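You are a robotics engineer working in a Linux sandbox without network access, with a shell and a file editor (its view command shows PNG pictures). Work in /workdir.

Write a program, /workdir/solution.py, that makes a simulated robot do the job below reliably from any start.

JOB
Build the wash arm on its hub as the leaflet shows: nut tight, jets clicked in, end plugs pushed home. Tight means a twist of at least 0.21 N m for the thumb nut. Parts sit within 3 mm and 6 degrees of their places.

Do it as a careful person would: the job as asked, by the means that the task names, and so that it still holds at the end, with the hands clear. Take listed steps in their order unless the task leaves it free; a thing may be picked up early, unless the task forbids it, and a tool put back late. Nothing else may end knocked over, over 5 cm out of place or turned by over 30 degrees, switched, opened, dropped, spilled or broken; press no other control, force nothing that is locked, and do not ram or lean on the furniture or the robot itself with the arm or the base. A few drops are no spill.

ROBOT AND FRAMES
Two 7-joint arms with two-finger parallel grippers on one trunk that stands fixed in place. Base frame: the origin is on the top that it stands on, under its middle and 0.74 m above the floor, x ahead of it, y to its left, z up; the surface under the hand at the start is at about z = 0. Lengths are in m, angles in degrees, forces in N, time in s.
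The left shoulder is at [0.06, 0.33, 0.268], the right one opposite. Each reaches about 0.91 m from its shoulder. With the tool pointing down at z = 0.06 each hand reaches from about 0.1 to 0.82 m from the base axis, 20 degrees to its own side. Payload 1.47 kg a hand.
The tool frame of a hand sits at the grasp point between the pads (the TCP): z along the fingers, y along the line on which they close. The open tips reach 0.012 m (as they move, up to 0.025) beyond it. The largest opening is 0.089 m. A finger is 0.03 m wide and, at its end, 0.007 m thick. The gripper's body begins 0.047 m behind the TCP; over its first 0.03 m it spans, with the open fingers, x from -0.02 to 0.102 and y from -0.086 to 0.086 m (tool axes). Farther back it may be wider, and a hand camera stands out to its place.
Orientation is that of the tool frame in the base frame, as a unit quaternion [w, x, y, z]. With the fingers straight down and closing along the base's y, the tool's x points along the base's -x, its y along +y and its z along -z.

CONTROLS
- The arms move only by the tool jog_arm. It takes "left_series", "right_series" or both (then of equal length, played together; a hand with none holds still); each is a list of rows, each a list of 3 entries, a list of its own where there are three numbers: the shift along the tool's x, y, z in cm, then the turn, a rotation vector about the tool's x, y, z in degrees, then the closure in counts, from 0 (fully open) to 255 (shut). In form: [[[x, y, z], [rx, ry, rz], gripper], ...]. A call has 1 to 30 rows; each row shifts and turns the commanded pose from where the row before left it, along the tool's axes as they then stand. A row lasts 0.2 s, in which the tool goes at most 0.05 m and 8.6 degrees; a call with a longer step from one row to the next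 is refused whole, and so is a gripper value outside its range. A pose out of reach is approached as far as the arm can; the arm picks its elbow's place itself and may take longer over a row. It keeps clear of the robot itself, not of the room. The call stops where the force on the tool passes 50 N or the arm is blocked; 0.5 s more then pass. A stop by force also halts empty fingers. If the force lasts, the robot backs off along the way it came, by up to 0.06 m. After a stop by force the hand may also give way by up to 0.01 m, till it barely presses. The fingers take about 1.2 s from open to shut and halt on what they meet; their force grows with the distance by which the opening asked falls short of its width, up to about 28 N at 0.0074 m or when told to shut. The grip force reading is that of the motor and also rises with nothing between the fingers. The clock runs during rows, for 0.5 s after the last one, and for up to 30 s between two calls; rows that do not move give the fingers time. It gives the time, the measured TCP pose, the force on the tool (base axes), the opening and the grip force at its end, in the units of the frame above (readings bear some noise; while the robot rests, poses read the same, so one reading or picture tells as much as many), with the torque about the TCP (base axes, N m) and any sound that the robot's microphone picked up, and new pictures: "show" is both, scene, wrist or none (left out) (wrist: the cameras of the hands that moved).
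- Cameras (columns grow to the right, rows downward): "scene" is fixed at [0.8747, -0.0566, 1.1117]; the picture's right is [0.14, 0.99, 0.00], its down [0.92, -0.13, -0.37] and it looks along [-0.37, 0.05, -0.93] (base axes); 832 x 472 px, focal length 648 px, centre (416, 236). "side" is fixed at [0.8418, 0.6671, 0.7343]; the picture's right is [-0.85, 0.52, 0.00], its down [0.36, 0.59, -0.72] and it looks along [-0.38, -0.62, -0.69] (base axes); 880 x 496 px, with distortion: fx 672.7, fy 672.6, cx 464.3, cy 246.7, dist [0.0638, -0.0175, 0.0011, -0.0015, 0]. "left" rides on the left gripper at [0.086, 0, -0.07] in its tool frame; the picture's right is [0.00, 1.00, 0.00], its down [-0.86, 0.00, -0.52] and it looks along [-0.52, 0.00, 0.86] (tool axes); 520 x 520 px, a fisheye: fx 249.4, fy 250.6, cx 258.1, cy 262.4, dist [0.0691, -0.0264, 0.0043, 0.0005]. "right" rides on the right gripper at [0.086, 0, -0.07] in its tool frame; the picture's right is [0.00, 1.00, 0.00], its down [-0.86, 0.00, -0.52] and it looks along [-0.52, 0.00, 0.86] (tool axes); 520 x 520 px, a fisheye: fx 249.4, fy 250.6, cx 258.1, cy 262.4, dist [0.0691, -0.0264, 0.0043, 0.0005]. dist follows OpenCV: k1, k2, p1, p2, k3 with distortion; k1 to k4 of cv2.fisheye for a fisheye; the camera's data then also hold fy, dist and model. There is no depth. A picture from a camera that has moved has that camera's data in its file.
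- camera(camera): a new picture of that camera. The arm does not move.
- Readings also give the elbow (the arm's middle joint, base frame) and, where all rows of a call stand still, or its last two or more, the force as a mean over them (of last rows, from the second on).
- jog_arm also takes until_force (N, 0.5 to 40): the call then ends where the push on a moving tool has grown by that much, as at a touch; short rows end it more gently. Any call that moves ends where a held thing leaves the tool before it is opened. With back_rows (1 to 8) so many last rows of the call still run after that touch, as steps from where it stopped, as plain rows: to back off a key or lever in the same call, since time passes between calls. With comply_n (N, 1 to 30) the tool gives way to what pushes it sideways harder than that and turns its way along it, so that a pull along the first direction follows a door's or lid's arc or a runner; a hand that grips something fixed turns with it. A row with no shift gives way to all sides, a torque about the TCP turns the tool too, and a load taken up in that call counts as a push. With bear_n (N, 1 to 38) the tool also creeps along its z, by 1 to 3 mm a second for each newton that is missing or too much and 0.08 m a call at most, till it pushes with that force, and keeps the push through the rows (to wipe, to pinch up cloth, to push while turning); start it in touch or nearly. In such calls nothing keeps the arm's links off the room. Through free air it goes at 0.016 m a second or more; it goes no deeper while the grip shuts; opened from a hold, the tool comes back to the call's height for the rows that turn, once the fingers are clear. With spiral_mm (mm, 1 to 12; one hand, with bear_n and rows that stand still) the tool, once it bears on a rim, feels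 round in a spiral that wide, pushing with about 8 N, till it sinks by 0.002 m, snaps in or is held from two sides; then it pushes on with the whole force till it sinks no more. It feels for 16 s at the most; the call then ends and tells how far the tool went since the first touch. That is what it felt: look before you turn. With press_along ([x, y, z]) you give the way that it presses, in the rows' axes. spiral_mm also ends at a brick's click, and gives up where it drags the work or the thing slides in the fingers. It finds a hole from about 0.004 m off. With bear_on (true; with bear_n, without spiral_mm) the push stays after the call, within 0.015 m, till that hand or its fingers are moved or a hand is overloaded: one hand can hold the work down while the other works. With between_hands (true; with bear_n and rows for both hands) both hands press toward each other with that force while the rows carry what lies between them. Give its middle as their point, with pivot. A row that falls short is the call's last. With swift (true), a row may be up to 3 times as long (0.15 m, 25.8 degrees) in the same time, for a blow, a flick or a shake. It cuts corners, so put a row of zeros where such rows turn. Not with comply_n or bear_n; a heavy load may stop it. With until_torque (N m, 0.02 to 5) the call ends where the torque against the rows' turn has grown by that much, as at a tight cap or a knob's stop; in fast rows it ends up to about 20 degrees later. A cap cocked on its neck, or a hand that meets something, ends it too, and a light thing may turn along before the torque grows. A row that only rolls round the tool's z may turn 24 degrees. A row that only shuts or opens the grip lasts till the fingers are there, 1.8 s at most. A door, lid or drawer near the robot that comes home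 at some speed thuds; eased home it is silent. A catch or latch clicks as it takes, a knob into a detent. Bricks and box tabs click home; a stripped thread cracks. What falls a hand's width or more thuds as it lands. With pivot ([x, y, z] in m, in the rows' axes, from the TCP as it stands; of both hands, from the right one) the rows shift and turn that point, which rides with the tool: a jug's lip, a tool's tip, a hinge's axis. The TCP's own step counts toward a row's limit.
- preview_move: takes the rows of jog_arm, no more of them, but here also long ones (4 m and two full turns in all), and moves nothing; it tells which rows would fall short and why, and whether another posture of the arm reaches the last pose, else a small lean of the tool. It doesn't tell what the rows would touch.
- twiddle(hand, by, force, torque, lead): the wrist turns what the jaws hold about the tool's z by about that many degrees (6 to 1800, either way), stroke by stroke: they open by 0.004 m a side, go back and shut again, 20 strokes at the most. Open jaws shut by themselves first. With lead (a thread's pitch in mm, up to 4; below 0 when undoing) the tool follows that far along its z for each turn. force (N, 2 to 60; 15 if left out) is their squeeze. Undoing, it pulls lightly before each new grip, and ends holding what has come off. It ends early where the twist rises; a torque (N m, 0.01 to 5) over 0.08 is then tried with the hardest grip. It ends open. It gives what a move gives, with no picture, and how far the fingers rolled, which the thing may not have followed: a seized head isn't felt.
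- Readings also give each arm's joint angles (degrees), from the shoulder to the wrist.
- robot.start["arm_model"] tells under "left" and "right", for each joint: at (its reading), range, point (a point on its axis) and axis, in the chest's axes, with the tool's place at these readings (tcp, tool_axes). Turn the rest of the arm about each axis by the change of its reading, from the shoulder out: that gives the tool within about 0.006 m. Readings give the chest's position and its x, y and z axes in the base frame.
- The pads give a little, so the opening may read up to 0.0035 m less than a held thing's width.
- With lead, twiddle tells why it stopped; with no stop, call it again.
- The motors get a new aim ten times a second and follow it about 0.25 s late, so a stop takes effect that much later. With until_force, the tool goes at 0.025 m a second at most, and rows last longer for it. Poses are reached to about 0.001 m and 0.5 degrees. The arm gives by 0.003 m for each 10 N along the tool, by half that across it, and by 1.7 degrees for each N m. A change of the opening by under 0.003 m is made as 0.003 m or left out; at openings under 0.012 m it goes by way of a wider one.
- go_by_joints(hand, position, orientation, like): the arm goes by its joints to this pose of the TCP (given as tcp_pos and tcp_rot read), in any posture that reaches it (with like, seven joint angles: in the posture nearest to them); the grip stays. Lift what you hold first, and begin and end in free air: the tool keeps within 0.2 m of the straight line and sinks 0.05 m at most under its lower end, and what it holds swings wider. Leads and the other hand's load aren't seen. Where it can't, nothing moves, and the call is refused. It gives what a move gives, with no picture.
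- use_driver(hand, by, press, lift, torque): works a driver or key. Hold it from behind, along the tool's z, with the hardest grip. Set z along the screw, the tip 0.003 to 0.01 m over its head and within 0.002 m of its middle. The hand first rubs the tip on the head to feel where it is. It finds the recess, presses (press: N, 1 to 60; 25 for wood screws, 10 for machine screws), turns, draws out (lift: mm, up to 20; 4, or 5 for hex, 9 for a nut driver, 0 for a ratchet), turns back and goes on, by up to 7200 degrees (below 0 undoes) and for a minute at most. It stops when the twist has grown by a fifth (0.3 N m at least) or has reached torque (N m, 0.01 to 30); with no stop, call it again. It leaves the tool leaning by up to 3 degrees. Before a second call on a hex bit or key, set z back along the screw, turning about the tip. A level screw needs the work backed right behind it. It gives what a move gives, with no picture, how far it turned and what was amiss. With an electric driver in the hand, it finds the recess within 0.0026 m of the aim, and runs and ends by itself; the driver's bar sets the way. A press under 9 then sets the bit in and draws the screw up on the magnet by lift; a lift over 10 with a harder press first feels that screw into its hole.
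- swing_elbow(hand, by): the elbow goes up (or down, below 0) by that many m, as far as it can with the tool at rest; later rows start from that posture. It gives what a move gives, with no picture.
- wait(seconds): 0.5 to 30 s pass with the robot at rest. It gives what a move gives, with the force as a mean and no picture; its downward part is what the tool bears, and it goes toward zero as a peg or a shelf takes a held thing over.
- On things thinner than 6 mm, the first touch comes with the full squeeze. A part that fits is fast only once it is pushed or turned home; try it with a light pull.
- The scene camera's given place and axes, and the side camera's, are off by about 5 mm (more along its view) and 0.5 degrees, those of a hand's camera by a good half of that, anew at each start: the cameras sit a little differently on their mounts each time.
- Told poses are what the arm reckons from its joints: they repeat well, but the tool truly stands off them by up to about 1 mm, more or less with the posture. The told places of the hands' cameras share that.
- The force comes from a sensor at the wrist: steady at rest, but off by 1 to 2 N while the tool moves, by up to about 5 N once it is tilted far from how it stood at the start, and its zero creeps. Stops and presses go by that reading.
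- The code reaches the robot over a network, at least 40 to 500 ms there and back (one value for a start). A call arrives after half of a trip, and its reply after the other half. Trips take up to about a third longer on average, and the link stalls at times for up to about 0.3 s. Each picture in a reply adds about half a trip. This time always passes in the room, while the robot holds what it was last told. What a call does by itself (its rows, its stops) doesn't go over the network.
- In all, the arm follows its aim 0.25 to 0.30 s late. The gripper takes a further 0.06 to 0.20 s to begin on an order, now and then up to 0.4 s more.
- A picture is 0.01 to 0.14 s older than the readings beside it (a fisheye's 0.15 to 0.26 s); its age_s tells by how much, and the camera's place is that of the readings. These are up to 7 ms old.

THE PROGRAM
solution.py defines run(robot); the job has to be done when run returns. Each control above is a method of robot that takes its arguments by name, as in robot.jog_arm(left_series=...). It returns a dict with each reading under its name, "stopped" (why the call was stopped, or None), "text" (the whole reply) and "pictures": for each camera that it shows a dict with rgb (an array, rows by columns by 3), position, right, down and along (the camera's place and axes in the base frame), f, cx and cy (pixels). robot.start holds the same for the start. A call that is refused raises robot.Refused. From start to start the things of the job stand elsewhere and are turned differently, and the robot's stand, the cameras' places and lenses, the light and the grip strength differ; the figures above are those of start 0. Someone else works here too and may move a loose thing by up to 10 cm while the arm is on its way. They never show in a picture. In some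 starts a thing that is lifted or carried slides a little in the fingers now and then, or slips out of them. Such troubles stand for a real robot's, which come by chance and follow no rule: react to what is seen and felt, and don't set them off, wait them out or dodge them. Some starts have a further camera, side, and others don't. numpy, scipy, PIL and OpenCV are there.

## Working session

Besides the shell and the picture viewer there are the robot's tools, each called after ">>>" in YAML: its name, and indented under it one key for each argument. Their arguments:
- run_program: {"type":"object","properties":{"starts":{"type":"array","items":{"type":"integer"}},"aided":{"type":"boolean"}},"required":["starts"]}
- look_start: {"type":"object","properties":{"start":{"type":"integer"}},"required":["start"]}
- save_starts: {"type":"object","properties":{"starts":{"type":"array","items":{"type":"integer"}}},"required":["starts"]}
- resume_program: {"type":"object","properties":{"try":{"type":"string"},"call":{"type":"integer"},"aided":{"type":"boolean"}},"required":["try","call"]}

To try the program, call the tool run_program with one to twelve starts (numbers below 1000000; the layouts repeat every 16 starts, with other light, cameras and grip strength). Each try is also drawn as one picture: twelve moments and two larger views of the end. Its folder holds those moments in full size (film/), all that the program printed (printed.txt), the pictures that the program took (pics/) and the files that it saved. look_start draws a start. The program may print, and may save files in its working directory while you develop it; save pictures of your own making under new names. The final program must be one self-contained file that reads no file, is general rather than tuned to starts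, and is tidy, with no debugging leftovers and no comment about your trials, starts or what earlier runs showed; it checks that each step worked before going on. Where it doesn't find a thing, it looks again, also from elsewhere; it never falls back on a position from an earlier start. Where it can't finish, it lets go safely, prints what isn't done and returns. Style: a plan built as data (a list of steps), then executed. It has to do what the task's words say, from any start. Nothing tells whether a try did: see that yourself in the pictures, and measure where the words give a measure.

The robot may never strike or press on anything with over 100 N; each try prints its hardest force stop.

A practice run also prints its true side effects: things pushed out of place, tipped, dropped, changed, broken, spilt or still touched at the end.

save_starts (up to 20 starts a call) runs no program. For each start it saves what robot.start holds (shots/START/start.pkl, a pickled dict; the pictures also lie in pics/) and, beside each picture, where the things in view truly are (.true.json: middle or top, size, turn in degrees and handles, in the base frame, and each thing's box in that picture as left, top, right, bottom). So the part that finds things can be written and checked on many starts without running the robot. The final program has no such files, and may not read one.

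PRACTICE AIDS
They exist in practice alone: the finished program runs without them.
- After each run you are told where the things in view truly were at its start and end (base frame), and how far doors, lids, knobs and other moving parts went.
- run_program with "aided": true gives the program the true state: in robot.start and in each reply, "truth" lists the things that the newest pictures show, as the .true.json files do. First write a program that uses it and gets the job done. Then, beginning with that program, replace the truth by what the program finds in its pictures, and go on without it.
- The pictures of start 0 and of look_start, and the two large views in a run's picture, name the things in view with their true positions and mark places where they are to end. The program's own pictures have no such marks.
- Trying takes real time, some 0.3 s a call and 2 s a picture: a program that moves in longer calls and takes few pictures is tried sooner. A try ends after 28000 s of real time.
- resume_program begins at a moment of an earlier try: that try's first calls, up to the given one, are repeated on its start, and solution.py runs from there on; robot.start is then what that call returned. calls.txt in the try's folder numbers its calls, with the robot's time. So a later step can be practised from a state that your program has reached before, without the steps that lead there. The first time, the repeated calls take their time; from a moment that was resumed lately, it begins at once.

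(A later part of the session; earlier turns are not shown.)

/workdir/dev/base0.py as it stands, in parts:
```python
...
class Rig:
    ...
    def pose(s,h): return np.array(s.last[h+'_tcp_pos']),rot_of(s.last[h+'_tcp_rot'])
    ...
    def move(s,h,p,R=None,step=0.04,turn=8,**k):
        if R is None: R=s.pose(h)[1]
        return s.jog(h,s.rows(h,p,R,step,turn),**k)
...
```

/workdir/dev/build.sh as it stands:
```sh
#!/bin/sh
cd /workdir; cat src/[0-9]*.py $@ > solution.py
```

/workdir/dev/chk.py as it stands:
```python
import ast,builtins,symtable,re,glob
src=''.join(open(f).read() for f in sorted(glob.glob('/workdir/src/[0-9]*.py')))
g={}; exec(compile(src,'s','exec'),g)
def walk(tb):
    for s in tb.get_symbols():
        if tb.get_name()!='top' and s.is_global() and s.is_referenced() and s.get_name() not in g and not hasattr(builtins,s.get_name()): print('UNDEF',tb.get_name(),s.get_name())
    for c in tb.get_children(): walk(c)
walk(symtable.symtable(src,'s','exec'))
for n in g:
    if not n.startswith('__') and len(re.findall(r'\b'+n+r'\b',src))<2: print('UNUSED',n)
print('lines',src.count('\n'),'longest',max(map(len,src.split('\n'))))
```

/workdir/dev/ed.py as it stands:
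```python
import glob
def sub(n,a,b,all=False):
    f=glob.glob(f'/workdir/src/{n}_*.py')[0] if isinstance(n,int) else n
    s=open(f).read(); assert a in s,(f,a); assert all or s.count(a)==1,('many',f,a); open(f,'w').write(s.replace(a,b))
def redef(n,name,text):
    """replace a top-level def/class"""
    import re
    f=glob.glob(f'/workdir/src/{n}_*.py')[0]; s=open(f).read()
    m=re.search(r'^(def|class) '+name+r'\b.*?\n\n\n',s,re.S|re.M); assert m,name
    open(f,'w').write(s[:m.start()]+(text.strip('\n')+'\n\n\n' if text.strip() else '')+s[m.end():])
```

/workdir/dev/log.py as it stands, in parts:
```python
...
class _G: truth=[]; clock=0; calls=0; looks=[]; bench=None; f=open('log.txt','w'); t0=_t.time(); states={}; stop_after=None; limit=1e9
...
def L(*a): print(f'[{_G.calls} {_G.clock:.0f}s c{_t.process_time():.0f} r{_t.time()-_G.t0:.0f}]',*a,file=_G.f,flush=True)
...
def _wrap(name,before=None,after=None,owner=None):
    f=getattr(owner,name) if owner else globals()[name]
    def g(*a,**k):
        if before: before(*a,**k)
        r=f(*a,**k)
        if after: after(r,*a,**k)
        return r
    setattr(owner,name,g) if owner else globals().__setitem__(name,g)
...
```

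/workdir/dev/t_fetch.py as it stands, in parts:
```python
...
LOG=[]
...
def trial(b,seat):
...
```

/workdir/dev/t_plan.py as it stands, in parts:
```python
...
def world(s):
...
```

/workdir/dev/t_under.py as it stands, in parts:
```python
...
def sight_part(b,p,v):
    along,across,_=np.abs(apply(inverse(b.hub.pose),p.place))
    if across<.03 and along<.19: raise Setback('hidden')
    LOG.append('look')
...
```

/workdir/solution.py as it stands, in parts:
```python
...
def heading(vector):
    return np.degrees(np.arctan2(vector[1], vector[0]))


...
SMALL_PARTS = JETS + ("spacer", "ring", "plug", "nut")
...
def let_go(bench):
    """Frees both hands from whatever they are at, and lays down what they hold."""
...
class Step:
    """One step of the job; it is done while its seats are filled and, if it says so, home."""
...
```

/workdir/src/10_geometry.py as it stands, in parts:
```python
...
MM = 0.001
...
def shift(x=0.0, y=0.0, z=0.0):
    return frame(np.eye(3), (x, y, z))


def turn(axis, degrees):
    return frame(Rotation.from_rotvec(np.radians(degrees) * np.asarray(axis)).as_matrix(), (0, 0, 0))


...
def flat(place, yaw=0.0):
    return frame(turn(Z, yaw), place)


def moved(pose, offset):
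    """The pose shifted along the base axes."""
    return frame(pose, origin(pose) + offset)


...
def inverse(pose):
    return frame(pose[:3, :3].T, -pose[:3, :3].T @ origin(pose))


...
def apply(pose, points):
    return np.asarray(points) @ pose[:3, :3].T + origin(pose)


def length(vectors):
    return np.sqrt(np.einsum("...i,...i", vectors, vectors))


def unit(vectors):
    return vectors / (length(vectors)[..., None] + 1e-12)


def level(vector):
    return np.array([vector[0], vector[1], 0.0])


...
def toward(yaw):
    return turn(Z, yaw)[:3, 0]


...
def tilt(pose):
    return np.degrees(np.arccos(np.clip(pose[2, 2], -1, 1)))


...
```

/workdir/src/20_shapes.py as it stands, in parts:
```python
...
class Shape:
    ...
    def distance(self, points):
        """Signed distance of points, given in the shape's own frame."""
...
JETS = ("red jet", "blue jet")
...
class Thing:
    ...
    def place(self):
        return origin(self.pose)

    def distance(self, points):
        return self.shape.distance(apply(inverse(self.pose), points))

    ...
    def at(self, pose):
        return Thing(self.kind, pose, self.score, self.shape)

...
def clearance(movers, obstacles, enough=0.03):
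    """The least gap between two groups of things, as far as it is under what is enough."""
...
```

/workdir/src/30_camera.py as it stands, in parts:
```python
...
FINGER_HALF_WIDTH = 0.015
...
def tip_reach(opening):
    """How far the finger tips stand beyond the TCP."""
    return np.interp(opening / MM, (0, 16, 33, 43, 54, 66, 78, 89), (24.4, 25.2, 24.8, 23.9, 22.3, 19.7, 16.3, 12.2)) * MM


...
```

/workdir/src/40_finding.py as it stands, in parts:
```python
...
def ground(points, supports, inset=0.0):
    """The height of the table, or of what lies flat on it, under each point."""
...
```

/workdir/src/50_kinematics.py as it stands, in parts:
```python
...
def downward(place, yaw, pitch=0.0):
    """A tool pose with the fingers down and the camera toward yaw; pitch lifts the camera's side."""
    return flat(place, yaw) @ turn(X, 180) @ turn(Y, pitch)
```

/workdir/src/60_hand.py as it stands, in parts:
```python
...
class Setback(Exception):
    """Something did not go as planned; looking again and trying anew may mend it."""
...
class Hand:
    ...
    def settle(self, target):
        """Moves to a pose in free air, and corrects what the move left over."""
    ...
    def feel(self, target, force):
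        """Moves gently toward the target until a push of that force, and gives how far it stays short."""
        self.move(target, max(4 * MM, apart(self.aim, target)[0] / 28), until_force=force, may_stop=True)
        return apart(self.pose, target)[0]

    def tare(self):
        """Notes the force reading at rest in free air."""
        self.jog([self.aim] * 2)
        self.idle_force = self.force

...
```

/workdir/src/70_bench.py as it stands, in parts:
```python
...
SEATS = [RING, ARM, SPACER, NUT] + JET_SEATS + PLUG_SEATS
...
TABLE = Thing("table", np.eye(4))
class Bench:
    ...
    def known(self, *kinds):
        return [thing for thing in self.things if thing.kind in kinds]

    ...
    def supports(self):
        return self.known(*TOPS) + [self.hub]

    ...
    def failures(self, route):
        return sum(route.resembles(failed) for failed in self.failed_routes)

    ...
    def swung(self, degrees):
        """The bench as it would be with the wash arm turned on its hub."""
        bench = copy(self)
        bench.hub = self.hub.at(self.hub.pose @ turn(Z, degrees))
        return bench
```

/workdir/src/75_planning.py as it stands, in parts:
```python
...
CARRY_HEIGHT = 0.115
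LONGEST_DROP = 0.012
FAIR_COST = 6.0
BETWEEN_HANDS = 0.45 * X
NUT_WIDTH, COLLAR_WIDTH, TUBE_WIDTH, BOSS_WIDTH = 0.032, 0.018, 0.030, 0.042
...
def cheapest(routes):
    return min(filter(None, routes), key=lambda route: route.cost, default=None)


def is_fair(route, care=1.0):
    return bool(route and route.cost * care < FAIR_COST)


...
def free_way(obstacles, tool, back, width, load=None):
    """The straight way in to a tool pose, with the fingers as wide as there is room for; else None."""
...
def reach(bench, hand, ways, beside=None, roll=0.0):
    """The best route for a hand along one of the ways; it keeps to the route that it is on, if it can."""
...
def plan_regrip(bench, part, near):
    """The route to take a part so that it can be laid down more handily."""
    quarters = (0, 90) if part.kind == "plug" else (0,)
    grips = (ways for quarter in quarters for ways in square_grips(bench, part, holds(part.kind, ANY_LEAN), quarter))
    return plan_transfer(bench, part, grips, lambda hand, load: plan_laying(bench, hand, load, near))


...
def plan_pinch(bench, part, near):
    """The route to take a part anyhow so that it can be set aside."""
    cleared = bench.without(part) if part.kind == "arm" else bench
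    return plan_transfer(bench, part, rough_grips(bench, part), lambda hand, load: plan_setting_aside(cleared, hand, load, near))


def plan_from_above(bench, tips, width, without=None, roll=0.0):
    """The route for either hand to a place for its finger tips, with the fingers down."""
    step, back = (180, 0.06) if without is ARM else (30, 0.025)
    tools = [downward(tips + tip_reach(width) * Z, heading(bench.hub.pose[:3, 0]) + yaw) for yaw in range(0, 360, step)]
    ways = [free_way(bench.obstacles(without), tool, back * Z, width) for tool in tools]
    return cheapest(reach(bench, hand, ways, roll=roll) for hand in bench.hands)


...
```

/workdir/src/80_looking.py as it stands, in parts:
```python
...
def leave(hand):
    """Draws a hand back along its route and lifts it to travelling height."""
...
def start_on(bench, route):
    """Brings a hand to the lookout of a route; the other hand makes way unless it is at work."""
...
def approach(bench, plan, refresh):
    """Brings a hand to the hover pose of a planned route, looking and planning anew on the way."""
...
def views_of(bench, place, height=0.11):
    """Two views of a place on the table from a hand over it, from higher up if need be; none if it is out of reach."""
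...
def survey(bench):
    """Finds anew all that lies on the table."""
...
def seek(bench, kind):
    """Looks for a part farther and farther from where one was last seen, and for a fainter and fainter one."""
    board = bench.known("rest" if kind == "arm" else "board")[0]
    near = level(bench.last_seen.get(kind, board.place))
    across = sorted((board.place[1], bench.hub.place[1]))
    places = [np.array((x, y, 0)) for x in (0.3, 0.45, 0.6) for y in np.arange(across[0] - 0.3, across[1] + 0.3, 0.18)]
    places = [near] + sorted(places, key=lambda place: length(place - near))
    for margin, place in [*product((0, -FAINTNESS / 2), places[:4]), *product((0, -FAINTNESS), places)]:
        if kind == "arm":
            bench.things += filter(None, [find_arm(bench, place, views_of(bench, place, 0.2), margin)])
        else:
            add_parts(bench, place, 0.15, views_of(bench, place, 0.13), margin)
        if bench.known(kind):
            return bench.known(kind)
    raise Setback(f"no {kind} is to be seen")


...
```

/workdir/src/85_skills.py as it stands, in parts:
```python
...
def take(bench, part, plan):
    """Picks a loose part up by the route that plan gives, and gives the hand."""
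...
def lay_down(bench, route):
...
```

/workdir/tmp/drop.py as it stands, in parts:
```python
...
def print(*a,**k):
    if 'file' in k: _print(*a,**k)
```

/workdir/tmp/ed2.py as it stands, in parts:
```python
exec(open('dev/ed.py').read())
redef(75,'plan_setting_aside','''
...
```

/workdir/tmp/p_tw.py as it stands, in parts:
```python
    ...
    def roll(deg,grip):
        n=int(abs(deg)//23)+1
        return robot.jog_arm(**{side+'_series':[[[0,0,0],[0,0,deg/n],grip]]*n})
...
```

View /workdir/tmp/v.png

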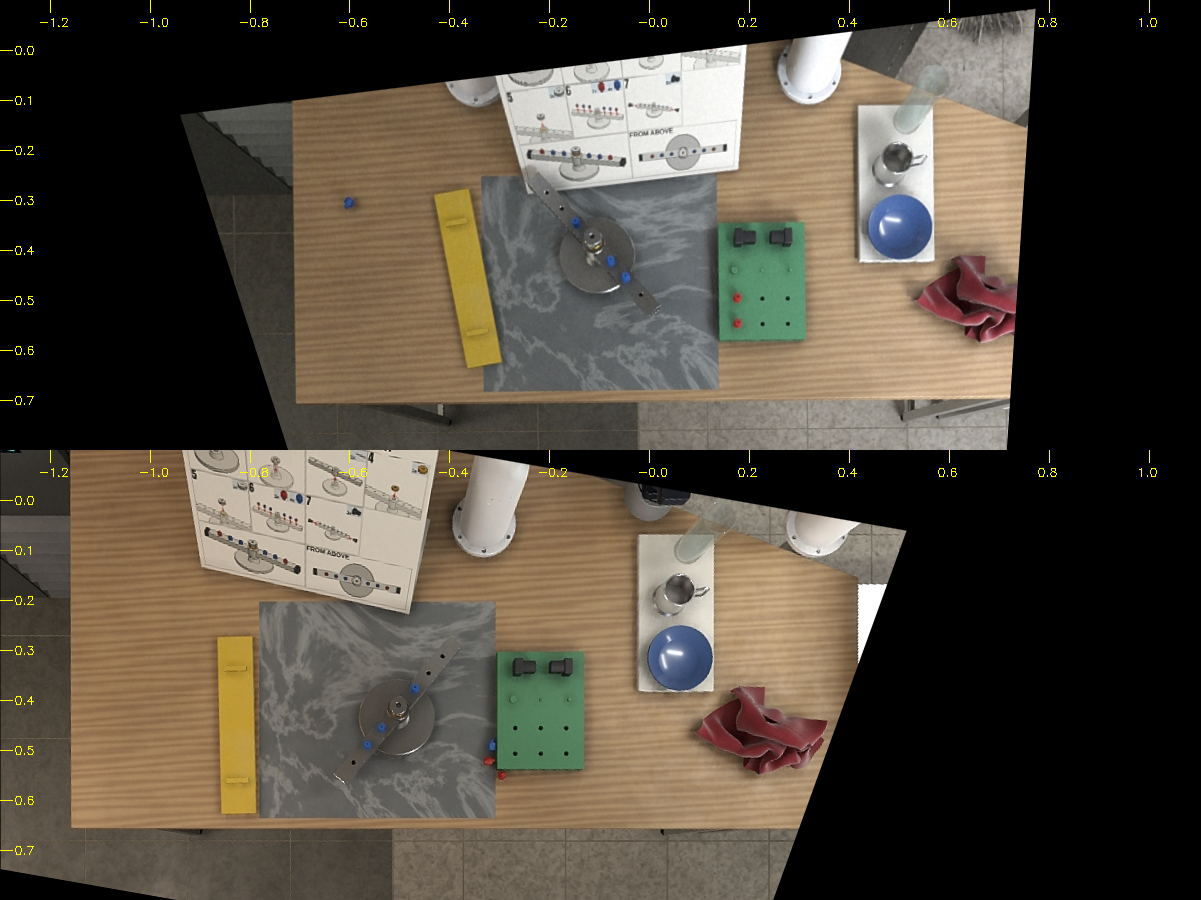

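```bash
cd /workdir; export OMP_NUM_THREADS=1 OPENBLAS_NUM_THREADS=1; python3 - <<'E'
exec(open('dev/ed.py').read())
sub(80,'''    across = sorted((board.place[1], bench.hub.place[1]))
    places = [np.array((x, y, 0)) for x in (0.3, 0.45, 0.6) for y in np.arange(across[0] - 0.3, across[1] + 0.3, 0.18)]
''','''    across = [thing.place[1] for thing in bench.known("board", "rest", "tray") + [bench.hub]]
    places = [np.array((x, y, 0)) for x in (0.27, 0.43, 0.59) for y in np.arange(min(across) - 0.25, max(across) + 0.3, 0.18)]
''')
sub(75,'''def plan_from_above(bench''','''def way_out(bench, part):
    """The shift along its ground that gives a cramped part most room; a jet is drawn lengthwise, lest it roll away."""
    def merit(step):
        rooms = [clearance([part.at(moved(part.pose, share * step))], neighbours) for share in (0.3, 0.6, 1)]
        rolling = length(np.cross(step, part.pose[:3, 2])) * (part.kind in JETS and 45 < tilt(part.pose) < 135)
        return rooms[-1] + 3 * min(0, *rooms) - 0.5 * rolling - 0.2 * length(part.place + step - BETWEEN_HANDS)

    below = level(part.place) + (ground(part.place, bench.supports()) - 2 * MM) * Z
    neighbours = [thing for thing in bench.obstacles(part) if thing.distance(below) > 0]
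    return max((DRAG_LENGTH * toward(yaw) for yaw in range(0, 360, 10)), key=merit)


def plan_dragging(bench, part):
    """The route to set the shut fingers on top of a part, such that they are free to draw it out."""
    points, obstacles, step, ways = part.points(), bench.obstacles(part), way_out(bench, part), []
    top = points[points[:, 2] > points[:, 2].max() - MM].mean(0)
    for yaw, aside in product(range(0, 360, 30), (0, 6, -6, 11, -11)):
        tool = downward(top, yaw) @ shift(aside * MM, 0, -tip_reach(0))
        way = free_way(obstacles, tool, 0.025 * Z, 0)
        if way and free_way(obstacles, moved(tool, step), 0.025 * Z, 0):
            ways.append(replace(way, cost=way.cost + abs(aside) / 10))
    return cheapest(reach(bench, hand, ways) for hand in bench.hands)


def plan_from_above(bench''')
sub(75,"LONGEST_DROP = 0.012\n","LONGEST_DROP = 0.012\nDRAG_LENGTH = 0.035\n")
redef(85,'regrip','''
def drag_clear(bench, part):
    """Draws a part that leaves no room for a grip out into the open, with the shut fingers on its top."""
    hand = approach(bench, lambda: plan_dragging(bench, part), lambda hand, views: sight_part(bench, part, views))
    step = way_out(bench, part)
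    hand.tare()
    if hand.feel(moved(hand.route.tool, -4 * MM * Z), 2.5) > 8 * MM:
        raise Setback(f"the fingers met something on their way to the {part.kind}")
    hand.move(moved(hand.aim, step), 3 * MM, bear_n=3, may_stop=True)
    leave(hand)
    part.pose = moved(part.pose, step)
    sight_part(bench, part, views_of(bench, part.place, 0.07))


def regrip(bench, part, near):
    """Lays an awkward part on a free spot: more handily if it can be held squarely, else as it comes."""
    def doubt(route):
        return bench.failures(route) + (not is_fair(route)) / 2 if route else np.inf

    rough = doubt(plan_pinch(bench, part, near))
    square = np.inf if part.kind == "arm" else doubt(plan_regrip(bench, part, near))
    if part.kind != "arm" and min(square, rough) > doubt(plan_dragging(bench, part)) + 1.5:
        drag_clear(bench, part)
        return
    squarely = part.kind != "arm" and square <= rough
    hand = take(bench, part, partial(plan_regrip if squarely else plan_pinch, bench, part, near))
    bench.failed_routes.append(hand.taking_route)
    lay_down(bench, (plan_laying if squarely else plan_setting_aside)(bench, hand, hand.load, near))
''')
E
python3 dev/chk.py; grep -n "^JET = " -A2 src/20_shapes.py; sed -n 1,200p dev/log.py | cut -c1-220 | head -60
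```

```text
lines 2456 longest 144
102:JET = Shape(cones=[(-11, 3.6, -3, 4), (-3, 8, 6.4, 8), (6.4, 8, 11, 5.7)], marks=[(0, 11, 1.4)], spacing=1.4)
103-SHAPES = {
104-    "hub": Shape(cones=[(0, 74.8, 10.2, 74.7), (12, 24, 30, 17.7), (30, 8, 70.5, 8), (70.5, 8, 72, 6.8),


# ======== development logging (not part of the final program)
import time as _t, pickle as _p, traceback as _tb
np.set_printoptions(precision=1, suppress=True, linewidth=200)
_K={'wash arm hub':'hub','wash arm':'arm','bearing ring':'ring','brass spacer':'spacer','thumb nut':'nut','red jet':'red jet','blue jet':'blue jet','end plug':'plug','green drying board':'board','yellow drying board':'re
class _G: truth=[]; clock=0; calls=0; looks=[]; bench=None; f=open('log.txt','w'); t0=_t.time(); states={}; stop_after=None; limit=1e9
class _Stop(Exception): pass
def L(*a): print(f'[{_G.calls} {_G.clock:.0f}s c{_t.process_time():.0f} r{_t.time()-_G.t0:.0f}]',*a,file=_G.f,flush=True)
def _err(th):
    T=[t for t in _G.truth if _K.get(t['name'])==th.kind]
    s=f'{th.kind} {th.place/MM} t{tilt(th.pose):.0f} h{heading(th.pose[:3,0 if th.kind not in SMALL_PARTS else 2]):.1f} s{th.score:.2f}'
    if not T: return s
    t=min(T,key=lambda t:length(np.array(t['centre'])-th.place)); e=(th.place-t['centre'])/MM
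    return s+f' ERR{e[:2] if th.kind in TOPS else e} (t{t["tilt"]} y{t["yaw"]})'
def _th(t): return t and (t.kind,t.pose.copy(),t.score)
def _state(b): return dict(hub=_th(b.hub),things=[_th(t) for t in b.things],short={s.name:v for s,v in b.short.items()},mounts=[h.mount for h in b.hands],closures=[h.closure for h in b.hands],last_seen=dict(b.last_seen))
def _wrap(name,before=None,after=None,owner=None):
    f=getattr(owner,name) if owner else globals()[name]
    def g(*a,**k):
        if before: before(*a,**k)
        r=f(*a,**k)
        if after: after(r,*a,**k)
        return r
    setattr(owner,name,g) if owner else globals().__setitem__(name,g)
class _Robot:
    def __init__(s,r): s._r=r; s.start=r.start; s.Refused=r.Refused
    def __getattr__(s,n):
        def f(**k):
            if _t.time()-_G.t0>_G.limit: raise _Stop()
            _G.calls+=1; r=getattr(s._r,n)(**k); _G.clock=r.get('clock',_G.clock)
            if r.get('truth') and r.get('pictures'): _G.truth=r['truth']
            x=' | '.join(l[:110] for l in r['text'].split('\n') if l.startswith(('heard','stopped','fingers')) )
            if r['stopped'] or x: L('    *',n,str(r['stopped'])[:70],x if not x.startswith('stopped') else '')
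            return r
        return f
def _looked(v,h,target):
    d={k:x for k,x in h.picture.items() if k!='rgb'}
    _G.looks.append(dict(call=_G.calls,side=h.side,pic=d,sum=int(np.asarray(h.picture['rgb']).sum()),pose=v.pose,tool=v.pose@inverse(h.mount),opening=h.opening,load=_th(h.load),truth=_G.truth,state=_state(_G.bench)))
_wrap('look',after=_looked,owner=Hand)
_G.full=open('full.txt','w')
def _called(r,h,control,end=None,may_stop=False,**k):
    x=' | '.join(l[:260] for l in r['text'].split('\n') if l and not l.startswith(('left_','right_','left joints','right joints','clock','chest','picture','truth','truly')))
    _G.text=x
    print(_G.calls,h.side[0],control,{a:(len(v) if 'series' in a else v) for a,v in k.items() if a not in('hand','position','like','orientation')},origin(h.pose)/MM,'E',(origin(h.pose)-origin(h.aim if end is None else en
_wrap('call',after=_called,owner=Hand)
_wrap('__init__',after=lambda r,b,robot:setattr(_G,'bench',b),owner=Bench)
_wrap('feel',after=lambda r,h,t,f:L(f'   feel {f} short {r/MM:.1f} F{h.force}'),owner=Hand)
_wrap('calibrate_mount',after=lambda r,p:L('  mount',(origin(r[0])-origin(NOMINAL_MOUNT))/MM,f'{r[1]:.2f}'))
_wrap('survey',after=lambda r,b:[L('  ',_err(t)) for t in [b.hub]+b.things])
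_wrap('start_on',before=lambda b,r:r and L(f'  route {r.hand.side} {origin(r.tool)/MM} z{r.tool[:3,2]} cam{heading(r.tool[:3,0]):.0f} w{r.width/MM:.0f} o{r.opening/MM:.0f} cost{r.cost:.1f} q{np.degrees(r.posture).round()
_wrap('sight_part',after=lambda r,b,p,v:L('   part',_err(p)))
_wrap('place_hub',after=lambda r,b,f:L('   hub',_err(f)))
_wrap('sight_load',after=lambda r,h,**k:L(f'   load {h.load.place/MM} ax{100*h.load.pose[:3,2]}',_err(carried(h.pose,h.load)[0])))
_wrap('take',after=lambda h,*a:L(f'   took w{h.opening/MM:.1f} (plan {h.taking_route.width/MM:.1f}) load {h.load.place/MM} ax{100*h.load.pose[:3,2]}'))
_wrap('next_try',after=lambda i,o,m:L(f'   try {len(m)} {o[i]/MM}'))
_wrap('squeeze',after=lambda r,*a:L('   squeezed',r))
_wrap('jog_together',after=lambda r,hs,*t,**k:L('    push',*[f'{origin(h.pose)/MM} F{h.force}' for h in hs]))
_wrap('feed_in',after=lambda r,b,h,s:L(f'   inserted short {b.short[s]/MM:.1f}'))
_wrap('press',after=lambda r,*a:L('   pressed',r))
```

```bash
cd /workdir; export OMP_NUM_THREADS=1 OPENBLAS_NUM_THREADS=1; cat > tmp/drag.py <<'E'

_G.limit=900
def _drags(b):
    parts=[p for p in b.known(*SMALL_PARTS) if p.place[2]<.017]
    parts.sort(key=lambda p:b.known('board')[0].distance(p.place))
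    for p in parts[:5]+b.known('plug')[:1]:
        try:
            sight_part(b,p,views_of(b,p.place,.07))
            a=p.place.copy(); s=way_out(b,p)
            L('DRAG',p.kind,a/MM,f't{tilt(p.pose):.0f} h{heading(p.pose[:3,2]):.0f} gap{clearance([p],b.obstacles(p)[1:])/MM:.1f}','step',s/MM)
            drag_clear(b,p)
            L('DRAG  went',(p.place-a)/MM,f't{tilt(p.pose):.0f} h{heading(p.pose[:3,2]):.0f} gap{clearance([p],b.obstacles(p)[1:])/MM:.1f}')
        except Setback as e:
            L('DRAG  setback',e); let_go(b)
PLAN=PLAN[:2]+[Step('drags',_drags),PLAN[-1]]
E
sh dev/build.sh dev/log.py tmp/drag.py
```

```text
(no output)
```

>>> run_program:
  starts: [4002,4003]
  aided: true

```text
start 4002: the program ran to its end; ended at 351 s after 148 calls; force stops 0; side effects: none; picture: runs/047_start4002/film.png
truly, at the start (base frame, m): wash arm hub middle [0.539, -0.129, 0.047], turned -32.0 degrees; bearing ring middle [0.529, 0.17, 0.023], turned -67.0 degrees; wash arm middle [0.527, -0.401, 0.025], turned 52.0 degrees; end plug middle [0.4, 0.195, 0.029], turned -90.0 degrees; end plug middle [0.4, 0.265, 0.029], turned 90.0 degrees; brass spacer middle [0.516, 0.324, 0.014], turned -150.0 degrees; blue jet middle [0.348, 0.3, 0.008], turned -37.0 degrees; blue jet middle [0.608, 0.225, 0.008], turned 46.0 degrees; red jet middle [0.611, 0.134, 0.008], turned -74.0 degrees; blue jet middle [0.611, 0.299, 0.008], turned -4.0 degrees; blue jet middle [0.565, 0.28, 0.021], turned 90.0 degrees; red jet middle [0.604, 0.178, 0.008], turned -84.0 degrees; thumb nut middle [0.512, 0.27, 0.027], turned 169.0 degrees; green drying board middle [0.48, 0.23, 0.013], turned 90.0 degrees; blue saucer middle [0.38, 0.5, 0.018], turned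 90.0 degrees; glass holder middle [0.26, 0.497, 0.035], turned 90.0 degrees
truly, at the end (base frame, m): wash arm hub middle [0.539, -0.129, 0.047], turned -32.0 degrees; bearing ring middle [0.529, 0.17, 0.023], turned -67.0 degrees; wash arm middle [0.527, -0.401, 0.025], turned 52.0 degrees; end plug middle [0.406, 0.161, 0.029], turned -90.0 degrees; end plug middle [0.4, 0.265, 0.029], turned 90.0 degrees; brass spacer middle [0.516, 0.331, 0.004], turned -142.0 degrees; blue jet middle [0.337, 0.297, 0.008], turned -117.0 degrees; blue jet middle [0.62, 0.238, 0.011], turned 40.0 degrees; red jet middle [0.611, 0.134, 0.008], turned -74.0 degrees; blue jet middle [0.616, 0.297, 0.008], turned -91.0 degrees; blue jet middle [0.565, 0.28, 0.021], turned 90.0 degrees; red jet middle [0.603, 0.178, 0.008], turned -175.0 degrees; thumb nut middle [0.512, 0.27, 0.027], turned 169.0 degrees
The wash arm is built.
calls 148 clock 351 cpu 93 real 476

start 4003: the program ran to its end; ended at 304 s after 129 calls; force stops 0; side effects: none; picture: runs/047_start4003/film.png
truly, at the start (base frame, m): wash arm hub middle [0.442, -0.501, 0.047], turned 78.0 degrees; bearing ring middle [0.416, -0.3, 0.023], turned -156.0 degrees; wash arm middle [0.485, -0.86, 0.025], turned 80.0 degrees; end plug middle [0.35, -0.255, 0.029], turned -90.0 degrees; end plug middle [0.35, -0.185, 0.029], turned 90.0 degrees; brass spacer middle [0.471, -0.312, 0.015], turned -76.0 degrees; blue jet middle [0.515, -0.22, 0.021], turned 90.0 degrees; blue jet middle [0.465, -0.22, 0.021], turned 90.0 degrees; red jet middle [0.557, -0.294, 0.011], turned -77.0 degrees; blue jet middle [0.559, -0.15, 0.008], turned 66.0 degrees; blue jet middle [0.515, -0.17, 0.021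], turned 90.0 degrees; red jet middle [0.528, -0.319, 0.008], turned -76.0 degrees; thumb nut middle [0.37, -0.122, 0.013], turned 73.0 degrees; blue saucer middle [0.33, 0.05, 0.018], turned 90.0 degrees; glass holder middle [0.21, 0.047, 0.035], turned 90.0 degrees; white serving board middle [0.235, 0.05, 0.005], turned 90.0 degrees
truly, at the end (base frame, m): wash arm hub middle [0.508, -0.507, 0.047], turned 78.0 degrees; bearing ring middle [0.416, -0.3, 0.023], turned -156.0 degrees; wash arm middle [0.485, -0.86, 0.025], turned 80.0 degrees; end plug middle [0.382, -0.243, 0.029], turned -90.0 degrees; end plug middle [0.35, -0.185, 0.029], turned 90.0 degrees; brass spacer middle [0.47, -0.321, 0.004], turned -72.0 degrees; blue jet middle [0.515, -0.22, 0.021], turned 90.0 degrees; blue jet middle [0.465, -0.22, 0.021], turned 90.0 degrees; red jet middle [0.572, -0.28, 0.008], turned -45.0 degrees; blue jet middle [0.567, -0.134, 0.011], turned 55.0 degrees; blue jet middle [0.515, -0.17, 0.021], turned 90.0 degrees; red jet middle [0.529, -0.321, 0.008], turned 15.0 degrees; thumb nut middle [0.37, -0.122, 0.013], turned 73.0 degrees
The wash arm is built.
calls 129 clock 304 cpu 101 real 426
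```

```bash
cd /workdir; grep -h "DRAG" runs/047_start4002/log.txt runs/047_start4003/log.txt | cut -c1-150; grep -h "bear_n" -B1 runs/047_start4002/full.txt | cut -c1-330 | head -20
```

```text
[32 105s c49 r151] DRAG spacer [516.  323.9  14.8] t46 h86 gap0.1 step [-12.   32.9   0. ]
[46 134s c55 r191] DRAG  went [  0.9   7.4 -10.8] t0 h83 gap1.8
[50 143s c56 r200] DRAG red jet [604.3 177.4   8.9] t87 h-84 gap0.8 step [35.  0.  0.]
[65 174s c60 r240] DRAG  went [-0.9  0.3 -0.8] t90 h-83 gap0.1
[69 181s c61 r248] DRAG blue jet [608.3 225.    8. ] t90 h47 gap3.0 step [26.8 22.5  0. ]
[84 212s c66 r289] DRAG  went [12.  13.3  3. ] t175 h-153 gap16.6
[88 219s c67 r298] DRAG blue jet [611.3 298.9   8.1] t90 h-4 gap4.7 step [34.5 -6.1  0. ]
[103 248s c72 r336] DRAG  went [ 4.5 -1.6 -0.1] t90 h-1 gap9.7
[111 267s c74 r356] DRAG blue jet [348.2 300.2   8.1] t90 h-37 gap4.2 step [-26.8  22.5   0. ]
[126 299s c81 r402] DRAG  went [-11.2  -3.   -0.2] t90 h-27 gap15.7
[130 307s c84 r414] DRAG plug [399.8 195.5  28.4] t90 h-91 gap-0.1 step [  6.1 -34.5   0. ]
[145 342s c93 r469] DRAG  went [  6.  -34.2   0.3] t90 h-88 gap0.2
[31 109s c67 r168] DRAG spacer [ 470.  -310.7   14.9] t65 h-89 gap-0.8 step [ -6.1 -34.5   0. ]
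[46 138s c73 r206] DRAG  went [ -0.6 -10.4 -10.9] t0 h-45 gap1.7
[50 145s c74 r214] DRAG red jet [ 555.8 -294.4   10.7] t175 h-38 gap3.3 step [26.8 22.5  0. ]
[65 173s c78 r250] DRAG  went [16.  14.4 -2.8] t90 h-133 gap15.9
[69 180s c79 r259] DRAG red jet [ 526.9 -318.7    8. ] t90 h-75 gap2.2 step [ 12.  -32.9   0. ]
[84 208s c84 r295] DRAG  went [ 1.9 -1.8 -0. ] t90 h-75 gap4.2
[88 218s c85 r307] DRAG blue jet [ 558.4 -149.2    8. ] t90 h64 gap5.5 step [17.5 30.3  0. ]
[103 248s c89 r346] DRAG  went [10.  17.9  0. ] t90 h-140 gap11.8
[111 265s c93 r365] DRAG plug [ 349.9 -255.    28.2] t90 h-89 gap-0.3 step [32.9 12.   0. ]
[126 297s c101 r418] DRAG  went [32.  12.6 -0. ] t90 h-89 gap-0.3
39 l jog_arm {'left_series': 8, 'until_force': 2.5} [516.4 316.3  50.8] E [0.7 0.1 3.2] 0.0 F [-0.2  0.1  0. ] q [  1  15   0 131   0  34   2] stopped in row 8 (left hand): the force on the tool changed by as much as was asked; the commanded pose now lies on the row's line, as far along as the tool got
40 l jog_arm {'left_series': 12, 'bear_n': 3} [504.  348.5  35.4] E [ -0.4  -0.7 -15.4] 0.0 F [ 0.   0.1 -0.1] q [ -2  15  -1 134   1  31  -3] 
--
58 l jog_arm {'left_series': 8, 'until_force': 2.5} [604.9 176.2  40.6] E [0.  0.3 3.4] 0.0 F [0.  0.  0.7] q [ 15  32   1 105  -1  42 -74] stopped in row 8 (left hand): the force on the tool changed by as much as was asked; the commanded pose now lies on the row's line, as far along as the tool got
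59 l jog_arm {'left_series': 12, 'bear_n': 3} [639.2 175.6  31.8] E [-0.7 -0.6 -8.8] 0.0 F [ 0.   0.3 -0.1] q [ 14  39   1  96  -1  45 -74] 
--
77 l jog_arm {'left_series': 8, 'until_force': 2.5} [610.7 226.5  40.8] E [ 0.8 -0.2  4.6] 0.0 F [-0.1  0.1  0.3] q [  7  32   3 107  -3  42 -78] stopped in row 8 (left hand): the force on the tool changed by as much as was asked; the commanded pose now lies on the row's line, as far along as the tool got
78 l jog_arm {'left_series': 12, 'bear_n': 3} [636.7 249.9  39.2] E [-0.8  0.9 -1.6] 0.2 F [ 0.   0.3 -0.3] q [  5  35   3 101  -2  44 -81] 
--
96 l jog_arm {'left_series': 8, 'until_force': 2.5} [613.4 298.2  40.7] E [ 0.5 -0.1  4.5] 0.0 F [0.2 0.2 0.2] q [  5  31  -2 108   2  41  62] stopped in row 8 (left hand): the force on the tool changed by as much as was asked; the commanded pose now lies on the row's line, as far along as the tool got
97 l jog_arm {'left_series': 12, 'bear_n': 3} [647.  292.2  36. ] E [-0.9  0.1 -4.7] 0.0 F [-0.1  0.4 -0.4] q [ 5 37 -2 99  2 45 63] 
--
119 r jog_arm {'right_series': 8, 'until_force': 2.5} [350.  299.1  41.1] E [0.4 0.2 4.8] 0.0 F [0.4 0.  1.1] q [ 76  60 -21  58  20  65 -33] stopped in row 8 (right hand): the force on the tool changed by as much as was asked; the commanded pose now lies on the row's line, as far along as the tool got
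120 r jog_arm {'right_series': 12, 'bear_n': 3} [323.5 321.8  40.1] E [ 0.3  0.2 -1. ] 0.0 F [0.5 0.1 0.1] q [ 78  64 -20  52  20  67 -30] 
--
138 r jog_arm {'right_series': 8, 'until_force': 2.5} [400.7 182.8  65. ] E [0.5 0.4 5.5] 0.0 F [0.5 0.1 0.6] q [58 38 -1 90  1 51 56] stopped in row 8 (right hand): the force on the tool changed by as much as was asked; the commanded pose now lies on the row's line, as far along as the tool got
139 r jog_arm {'right_series': 12, 'bear_n': 3} [406.2 148.9  65.1] E [-0.6  0.6  0.1] 0.3 F [-0.2  1.   3.1] q [56 34 -2 98  1 48 53] 
```

```bash
cd /workdir; export OMP_NUM_THREADS=1 OPENBLAS_NUM_THREADS=1; python3 - <<'E'
exec(open('dev/ed.py').read())
redef(75,'way_out','''
def top_of(part):
    points = part.points()
    return points[points[:, 2] > points[:, 2].max() - MM].mean(0)


def drag_stroke(part, tool):
    """The shift of the shut fingers along their x axis by which a part rolls to their trailing edge, at half their pace."""
    return 2 * (apply(inverse(tool), top_of(part))[0] + FINGER_HALF_WIDTH - 1.5 * MM) * tool[:3, 0]
''')
redef(75,'plan_dragging','''
def plan_dragging(bench, part):
    """The route to set the shut fingers on top of a part, facing the way that gives it most room; a lying jet has to roll."""
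    obstacles, top, ways = bench.obstacles(part), top_of(part), []
    below = level(part.place) + (ground(part.place, bench.supports()) - 2 * MM) * Z
    neighbours = [thing for thing in obstacles if thing.distance(below) > 0]
    lying = part.kind in JETS and 45 < tilt(part.pose) < 135
    for yaw in heading(part.pose[:3, 2]) + np.array((90, -90, 75, -75, 105, -105) if lying else range(0, 360, 20)):
        near, far = (clearance([part.at(moved(part.pose, distance * toward(yaw)))], neighbours) for distance in (0.008, 0.02))
        hardship = (0.2 * toward(yaw) @ unit(part.place - BETWEEN_HANDS) * 0.02 - far - 3 * min(near, far, 0) + 0.03) / (3 * MM)
        for ahead, aside in product((-5, 2, 6, 9), (0, 3, -3)):
            tool = downward(top, yaw) @ shift(ahead * MM, aside * MM, -tip_reach(0))
            way = free_way(obstacles, tool, 0.025 * Z, 0)
            if way and free_way(obstacles, moved(tool, drag_stroke(part, tool)), 0.025 * Z, 0):
                ways.append(replace(way, cost=hardship + (ahead + abs(aside)) / 5))
    return cheapest(reach(bench, hand, ways) for hand in bench.hands)
''')
sub(75,"DRAG_LENGTH = 0.035\n","")
sub(75,'''        hardship = (0.2 * toward(yaw) @ unit(part.place - BETWEEN_HANDS) * 0.02 - far - 3 * min(near, far, 0) + 0.03) / (3 * MM)
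''','''        hardship = (0.03 - far - 3 * min(near, far, 0)) / (3 * MM) + toward(yaw) @ unit(part.place - BETWEEN_HANDS)
''')
redef(85,'drag_clear','''
def drag_clear(bench, part):
    """Draws a part that leaves no room for a grip some way into the open, with the shut fingers on its top."""
    hand = approach(bench, lambda: plan_dragging(bench, part), lambda hand, views: sight_part(bench, part, views))
    stroke = drag_stroke(part, hand.route.tool)
    hand.tare()
    if hand.feel(moved(hand.route.tool, -4 * MM * Z), 2.5) > 8 * MM:
        raise Setback(f"the fingers met something on their way to the {part.kind}")
    hand.move(moved(hand.aim, stroke), 2 * MM, bear_n=3, may_stop=True)
    leave(hand)
    part.pose = moved(part.pose, stroke / 2)
    sight_part(bench, part, views_of(bench, part.place, 0.07))
''')
redef(85,'regrip','''
def regrip(bench, part, near):
    """Lays an awkward part on a free spot: more handily if it can be held squarely, else as it comes.

    A small part with no grip, or with none that has not failed already, is drawn clear instead.
    """
    def doubt(route):
        return bench.failures(route) + (not is_fair(route)) / 2 if route else np.inf

    small = part.kind in SMALL_PARTS
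    square, rough = doubt(small and plan_regrip(bench, part, near)), doubt(plan_pinch(bench, part, near))
    if small and min(square, rough) >= 2 and min(square, rough) > doubt(plan_dragging(bench, part)) + 1:
        drag_clear(bench, part)
        return
    squarely = small and square <= rough
    hand = take(bench, part, partial(plan_regrip if squarely else plan_pinch, bench, part, near))
    bench.failed_routes.append(hand.taking_route)
    lay_down(bench, (plan_laying if squarely else plan_setting_aside)(bench, hand, hand.load, near))
''')
sub(85,"or with none that has not failed already","or only with grips that keep failing")
E
python3 dev/chk.py; grep -n "^SMALL_PARTS\|^FINGER_HALF" src/*.py
cat > tmp/drag.py <<'E'

_G.limit=1100
_wrap('drag_clear',before=lambda b,p:L('DRAG',p.kind,p.place/MM,f't{tilt(p.pose):.0f} h{heading(p.pose[:3,2]):.0f} gap{clearance([p],b.obstacles(p)[1:])/MM:.1f}'),
      after=lambda r,b,p:L('DRAG  to',p.place/MM,f't{tilt(p.pose):.0f} h{heading(p.pose[:3,2]):.0f} gap{clearance([p],b.obstacles(p)[1:])/MM:.1f}'))
_wrap('lay_down',after=lambda r,b,route:L('DRAG  laid',b.things[-1].kind,b.things[-1].place/MM))
def _drags(b):
    board=b.known('board')[0]
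    if board.place[1]>0:
        sweep=(np.array((.6055,.105,.003)),.10*Y)
        t=downward(sweep[0],90)@shift(z=-tip_reach(0))
        r=reach(b,b.hands[0],[free_way([TABLE],t,.04*Z,0)])
        h=start_on(b,r); h.move(r.hover); h.settle(r.tool); h.move(moved(r.tool,.065*Y),.003); h.move(moved(h.aim,-.005*Y)); leave(h)
        survey(b)
    parts=[p for p in b.known(*JETS) if p.place[2]<.017]
    parts.sort(key=lambda p:clearance([p],[t for t in b.things if t is not p and t.kind in JETS])+b.known('board')[0].distance(p.place))
    for p in parts[:3]:
        try:
            sight_part(b,p,views_of(b,p.place,.07))
            L('DRAG grips',bool(plan_regrip(b,p,BETWEEN_HANDS)),bool(plan_pinch(b,p,BETWEEN_HANDS)))
            drag_clear(b,p); drag_clear(b,p)
            L('DRAG grips',bool(plan_regrip(b,p,BETWEEN_HANDS)),bool(plan_pinch(b,p,BETWEEN_HANDS)))
        except Setback as e:
            L('DRAG  setback',e); let_go(b)
PLAN=PLAN[:2]+[Step('drags',_drags),PLAN[-1]]
E
sh dev/build.sh dev/log.py tmp/drag.py
cat > tmp/c1.py <<'E'
__name__='x'; exec(open('/workdir/dev/t_fetch.py').read())
def drag_clear(b,p):
    t=time.time(); r=plan_dragging(b,p); s=drag_stroke(p,r.tool); p.pose=moved(p.pose,s/2); LOG.append(f'DRAG{s[:2]/MM} c{r.cost:.1f} {time.time()-t:.1f}s')
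J=lambda k,x,y,h: Thing(k,flat((x,y,.008),h)@turn(Y,90))
for s,n,parts in ((2,8,[J('red jet',.610,.161,180),J('red jet',.604,.181,-90)]),(2,8,[J('red jet',.6035,.181,-90),J('red jet',.607,.161,0)]),(3,7,[J('blue jet',.496,-.3135,0),J('red jet',.528,-.319,-76),J('red jet',.557,-.294,0)]),(2,8,[J('red jet',.6035,.181,-90),J('red jet',.6035,.158,90)])):
    b=world(s); seat=SEATS[n]
    for e in SEATS[:n]: b.short[e]=0
    b.things=[t for t in b.things if t.kind not in JETS+('ring','spacer','nut','arm')]+parts; b.hub=b.swung(40-heading(b.hub.pose[:3,0])).hub
    t=time.time(); print(trial(b,seat),*LOG,f'{time.time()-t:.0f}s',flush=True)
E
python3 tmp/c1.py 2>&1 | cut -c1-400
```

```text
lines 2461 longest 144
src/20_shapes.py:132:SMALL_PARTS = JETS + ("spacer", "ring", "plug", "nut")
src/30_camera.py:4:FINGER_HALF_WIDTH = 0.015
True l1.5 >[541.  71.]t90 r3.7 19s
True DRAG[9. 2.] c11.2 0.2s DRAG[14.  4.] c9.0 0.3s l1.8 >[546.  74.]t90 l2.9 29s
True DRAG[-2. -9.] c7.5 0.2s DRAG[ -4. -14.] c5.6 0.5s r2.4 >[ 424. -370.]t90 r4.9 32s
True DRAG[9. 0.] c10.0 0.2s DRAG[14.  4.] c7.8 0.3s l1.8 >[548.  70.]t90 l3.4 31s
```

>>> run_program:
  starts: [4002,4003]
  aided: true

```text
start 4002: the program ran to its end; ended at 395 s after 158 calls; force stops 1, the hardest at 50 N; side effects: none; picture: runs/048_start4002/film.png
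truly, at the start (base frame, m): wash arm hub middle [0.539, -0.129, 0.047], turned -32.0 degrees; bearing ring middle [0.529, 0.17, 0.023], turned -67.0 degrees; wash arm middle [0.527, -0.401, 0.025], turned 52.0 degrees; end plug middle [0.4, 0.195, 0.029], turned -90.0 degrees; end plug middle [0.4, 0.265, 0.029], turned 90.0 degrees; brass spacer middle [0.516, 0.324, 0.014], turned -150.0 degrees; blue jet middle [0.348, 0.3, 0.008], turned -37.0 degrees; blue jet middle [0.608, 0.225, 0.008], turned 46.0 degrees; red jet middle [0.611, 0.134, 0.008], turned -74.0 degrees; blue jet middle [0.611, 0.299, 0.008], turned -4.0 degrees; blue jet middle [0.565, 0.28, 0.021], turned 90.0 degrees; red jet middle [0.604, 0.178, 0.008], turned -84.0 degrees; thumb nut middle [0.512, 0.27, 0.027], turned 169.0 degrees; green drying board middle [0.48, 0.23, 0.013], turned 90.0 degrees; blue saucer middle [0.38, 0.5, 0.018], turned 90.0 degrees; glass holder middle [0.26, 0.497, 0.035], turned 90.0 degrees
truly, at the end (base frame, m): wash arm hub middle [0.539, -0.129, 0.047], turned -32.0 degrees; bearing ring middle [0.529, 0.194, 0.023], turned -60.0 degrees; wash arm middle [0.527, -0.401, 0.025], turned 52.0 degrees; end plug middle [0.398, 0.204, 0.029], turned -83.0 degrees; end plug middle [0.389, 0.274, 0.029], turned 97.0 degrees; brass spacer middle [0.508, 0.343, 0.014], turned -173.0 degrees; blue jet middle [0.335, 0.282, 0.008], turned -127.0 degrees; blue jet middle [0.615, 0.22, 0.008], turned -35.0 degrees; red jet middle [0.611, 0.17, 0.008], turned -80.0 degrees; blue jet middle [0.611, 0.299, 0.008], turned -4.0 degrees; blue jet middle [0.551, 0.308, 0.021], turned 97.0 degrees; red jet middle [0.622, 0.208, 0.008], turned -28.0 degrees; thumb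 nut middle [0.5, 0.292, 0.027], turned 176.0 degrees
The wash arm is built.
calls 158 clock 395 cpu 130 real 512

start 4003: the program ran to its end; ended at 353 s after 131 calls; force stops 0; side effects: none; picture: runs/048_start4003/film.png
truly, at the start (base frame, m): wash arm hub middle [0.442, -0.501, 0.047], turned 78.0 degrees; bearing ring middle [0.416, -0.3, 0.023], turned -156.0 degrees; wash arm middle [0.485, -0.86, 0.025], turned 80.0 degrees; end plug middle [0.35, -0.255, 0.029], turned -90.0 degrees; end plug middle [0.35, -0.185, 0.029], turned 90.0 degrees; brass spacer middle [0.471, -0.312, 0.015], turned -76.0 degrees; blue jet middle [0.515, -0.22, 0.021], turned 90.0 degrees; blue jet middle [0.465, -0.22, 0.021], turned 90.0 degrees; red jet middle [0.557, -0.294, 0.011], turned -77.0 degrees; blue jet middle [0.559, -0.15, 0.008], turned 66.0 degrees; blue jet middle [0.515, -0.17, 0.021], turned 90.0 degrees; red jet middle [0.528, -0.319, 0.008], turned -76.0 degrees; thumb nut middle [0.37, -0.122, 0.013], turned 73.0 degrees; blue saucer middle [0.33, 0.05, 0.018], turned 90.0 degrees; glass holder middle [0.21, 0.047, 0.035], turned 90.0 degrees; white serving board middle [0.235, 0.05, 0.005], turned 90.0 degrees
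truly, at the end (base frame, m): wash arm hub middle [0.442, -0.501, 0.047], turned 78.0 degrees; bearing ring middle [0.416, -0.3, 0.023], turned -156.0 degrees; wash arm middle [0.485, -0.86, 0.025], turned 80.0 degrees; end plug middle [0.35, -0.255, 0.029], turned -90.0 degrees; end plug middle [0.35, -0.185, 0.029], turned 90.0 degrees; brass spacer middle [0.471, -0.312, 0.015], turned -76.0 degrees; blue jet middle [0.515, -0.22, 0.021], turned 90.0 degrees; blue jet middle [0.465, -0.22, 0.021], turned 90.0 degrees; red jet middle [0.583, -0.271, 0.008], turned -160.0 degrees; blue jet middle [0.586, -0.153, 0.008], turned 12.0 degrees; blue jet middle [0.515, -0.17, 0.021], turned 90.0 degrees; red jet middle [0.522, -0.322, 0.008], turned -180.0 degrees; thumb nut middle [0.37, -0.122, 0.013], turned 73.0 degrees
The wash arm is built.
calls 131 clock 353 cpu 136 real 464
```

```bash
cd /workdir; grep -h "DRAG" runs/048_start4002/log.txt runs/048_start4003/log.txt | cut -c1-150
```

```text
[58 202s c100 r295] DRAG grips False False
[58 202s c100 r295] DRAG red jet [605.3 211.9   8.1] t90 h-89 gap-0.1
[73 230s c104 r325] DRAG  to [607.4 212.    8.1] t90 h-90 gap-0.1
[73 230s c104 r325] DRAG red jet [607.4 212.    8.1] t90 h-90 gap-0.1
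[88 257s c107 r354] DRAG  to [614.8 212.9   8.6] t90 h-85 gap0.5
[88 257s c108 r354] DRAG grips False False
[92 265s c110 r364] DRAG grips False False
[92 265s c110 r364] DRAG blue jet [601.  232.6   8. ] t90 h48 gap-0.3
[107 292s c113 r392] DRAG  to [606.7 227.    8.2] t90 h48 gap-2.9
[107 292s c113 r392] DRAG blue jet [606.7 227.    8.2] t90 h48 gap-2.9
[122 319s c116 r422] DRAG  to [615.1 220.1   8.1] t90 h55 gap-3.6
[122 319s c117 r423] DRAG grips False False
[126 327s c119 r432] DRAG grips False False
[126 327s c119 r432] DRAG red jet [610.  192.1   8.1] t90 h-180 gap1.4
[141 357s c122 r466] DRAG  to [610.2 183.2   8.1] t90 h-178 gap1.9
[141 357s c122 r466] DRAG red jet [610.2 183.2   8.1] t90 h-178 gap1.9
[156 386s c126 r501] DRAG  to [611.4 169.9   8.1] t90 h-169 gap4.9
[156 386s c129 r504] DRAG grips True True
[31 110s c82 r182] DRAG grips False True
[31 110s c82 r182] DRAG red jet [ 556.2 -293.7   11.3] t175 h169 gap2.9
[46 157s c92 r236] DRAG  to [ 586.  -289.4    8. ] t90 h22 gap30.0
[46 157s c92 r236] DRAG red jet [ 586.  -289.4    8. ] t90 h22 gap30.0
[61 190s c98 r273] DRAG  to [ 582.8 -270.8    8. ] t90 h-70 gap30.0
[61 190s c100 r276] DRAG grips True True
[65 201s c106 r291] DRAG grips True True
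[65 201s c106 r291] DRAG red jet [ 527.1 -319.     8.1] t90 h-75 gap2.4
[80 239s c111 r332] DRAG  to [ 503.  -325.1    8.1] t90 h-69 gap9.2
[80 239s c111 r332] DRAG red jet [ 503.  -325.1    8.1] t90 h-69 gap9.2
[95 270s c116 r367] DRAG  to [ 521.8 -321.7    8.1] t90 h-90 gap5.9
[95 270s c120 r371] DRAG grips True True
[99 283s c124 r385] DRAG grips False True
[99 283s c124 r385] DRAG blue jet [ 558.6 -148.8    8. ] t90 h65 gap5.6
[114 314s c128 r419] DRAG  to [ 567.8 -152.4    8. ] t90 h76 gap15.1
[114 314s c128 r419] DRAG blue jet [ 567.8 -152.4    8. ] t90 h76 gap15.1
[129 344s c133 r453] DRAG  to [ 585.7 -152.5    8. ] t90 h102 gap30.0
[129 344s c136 r457] DRAG grips True True
```

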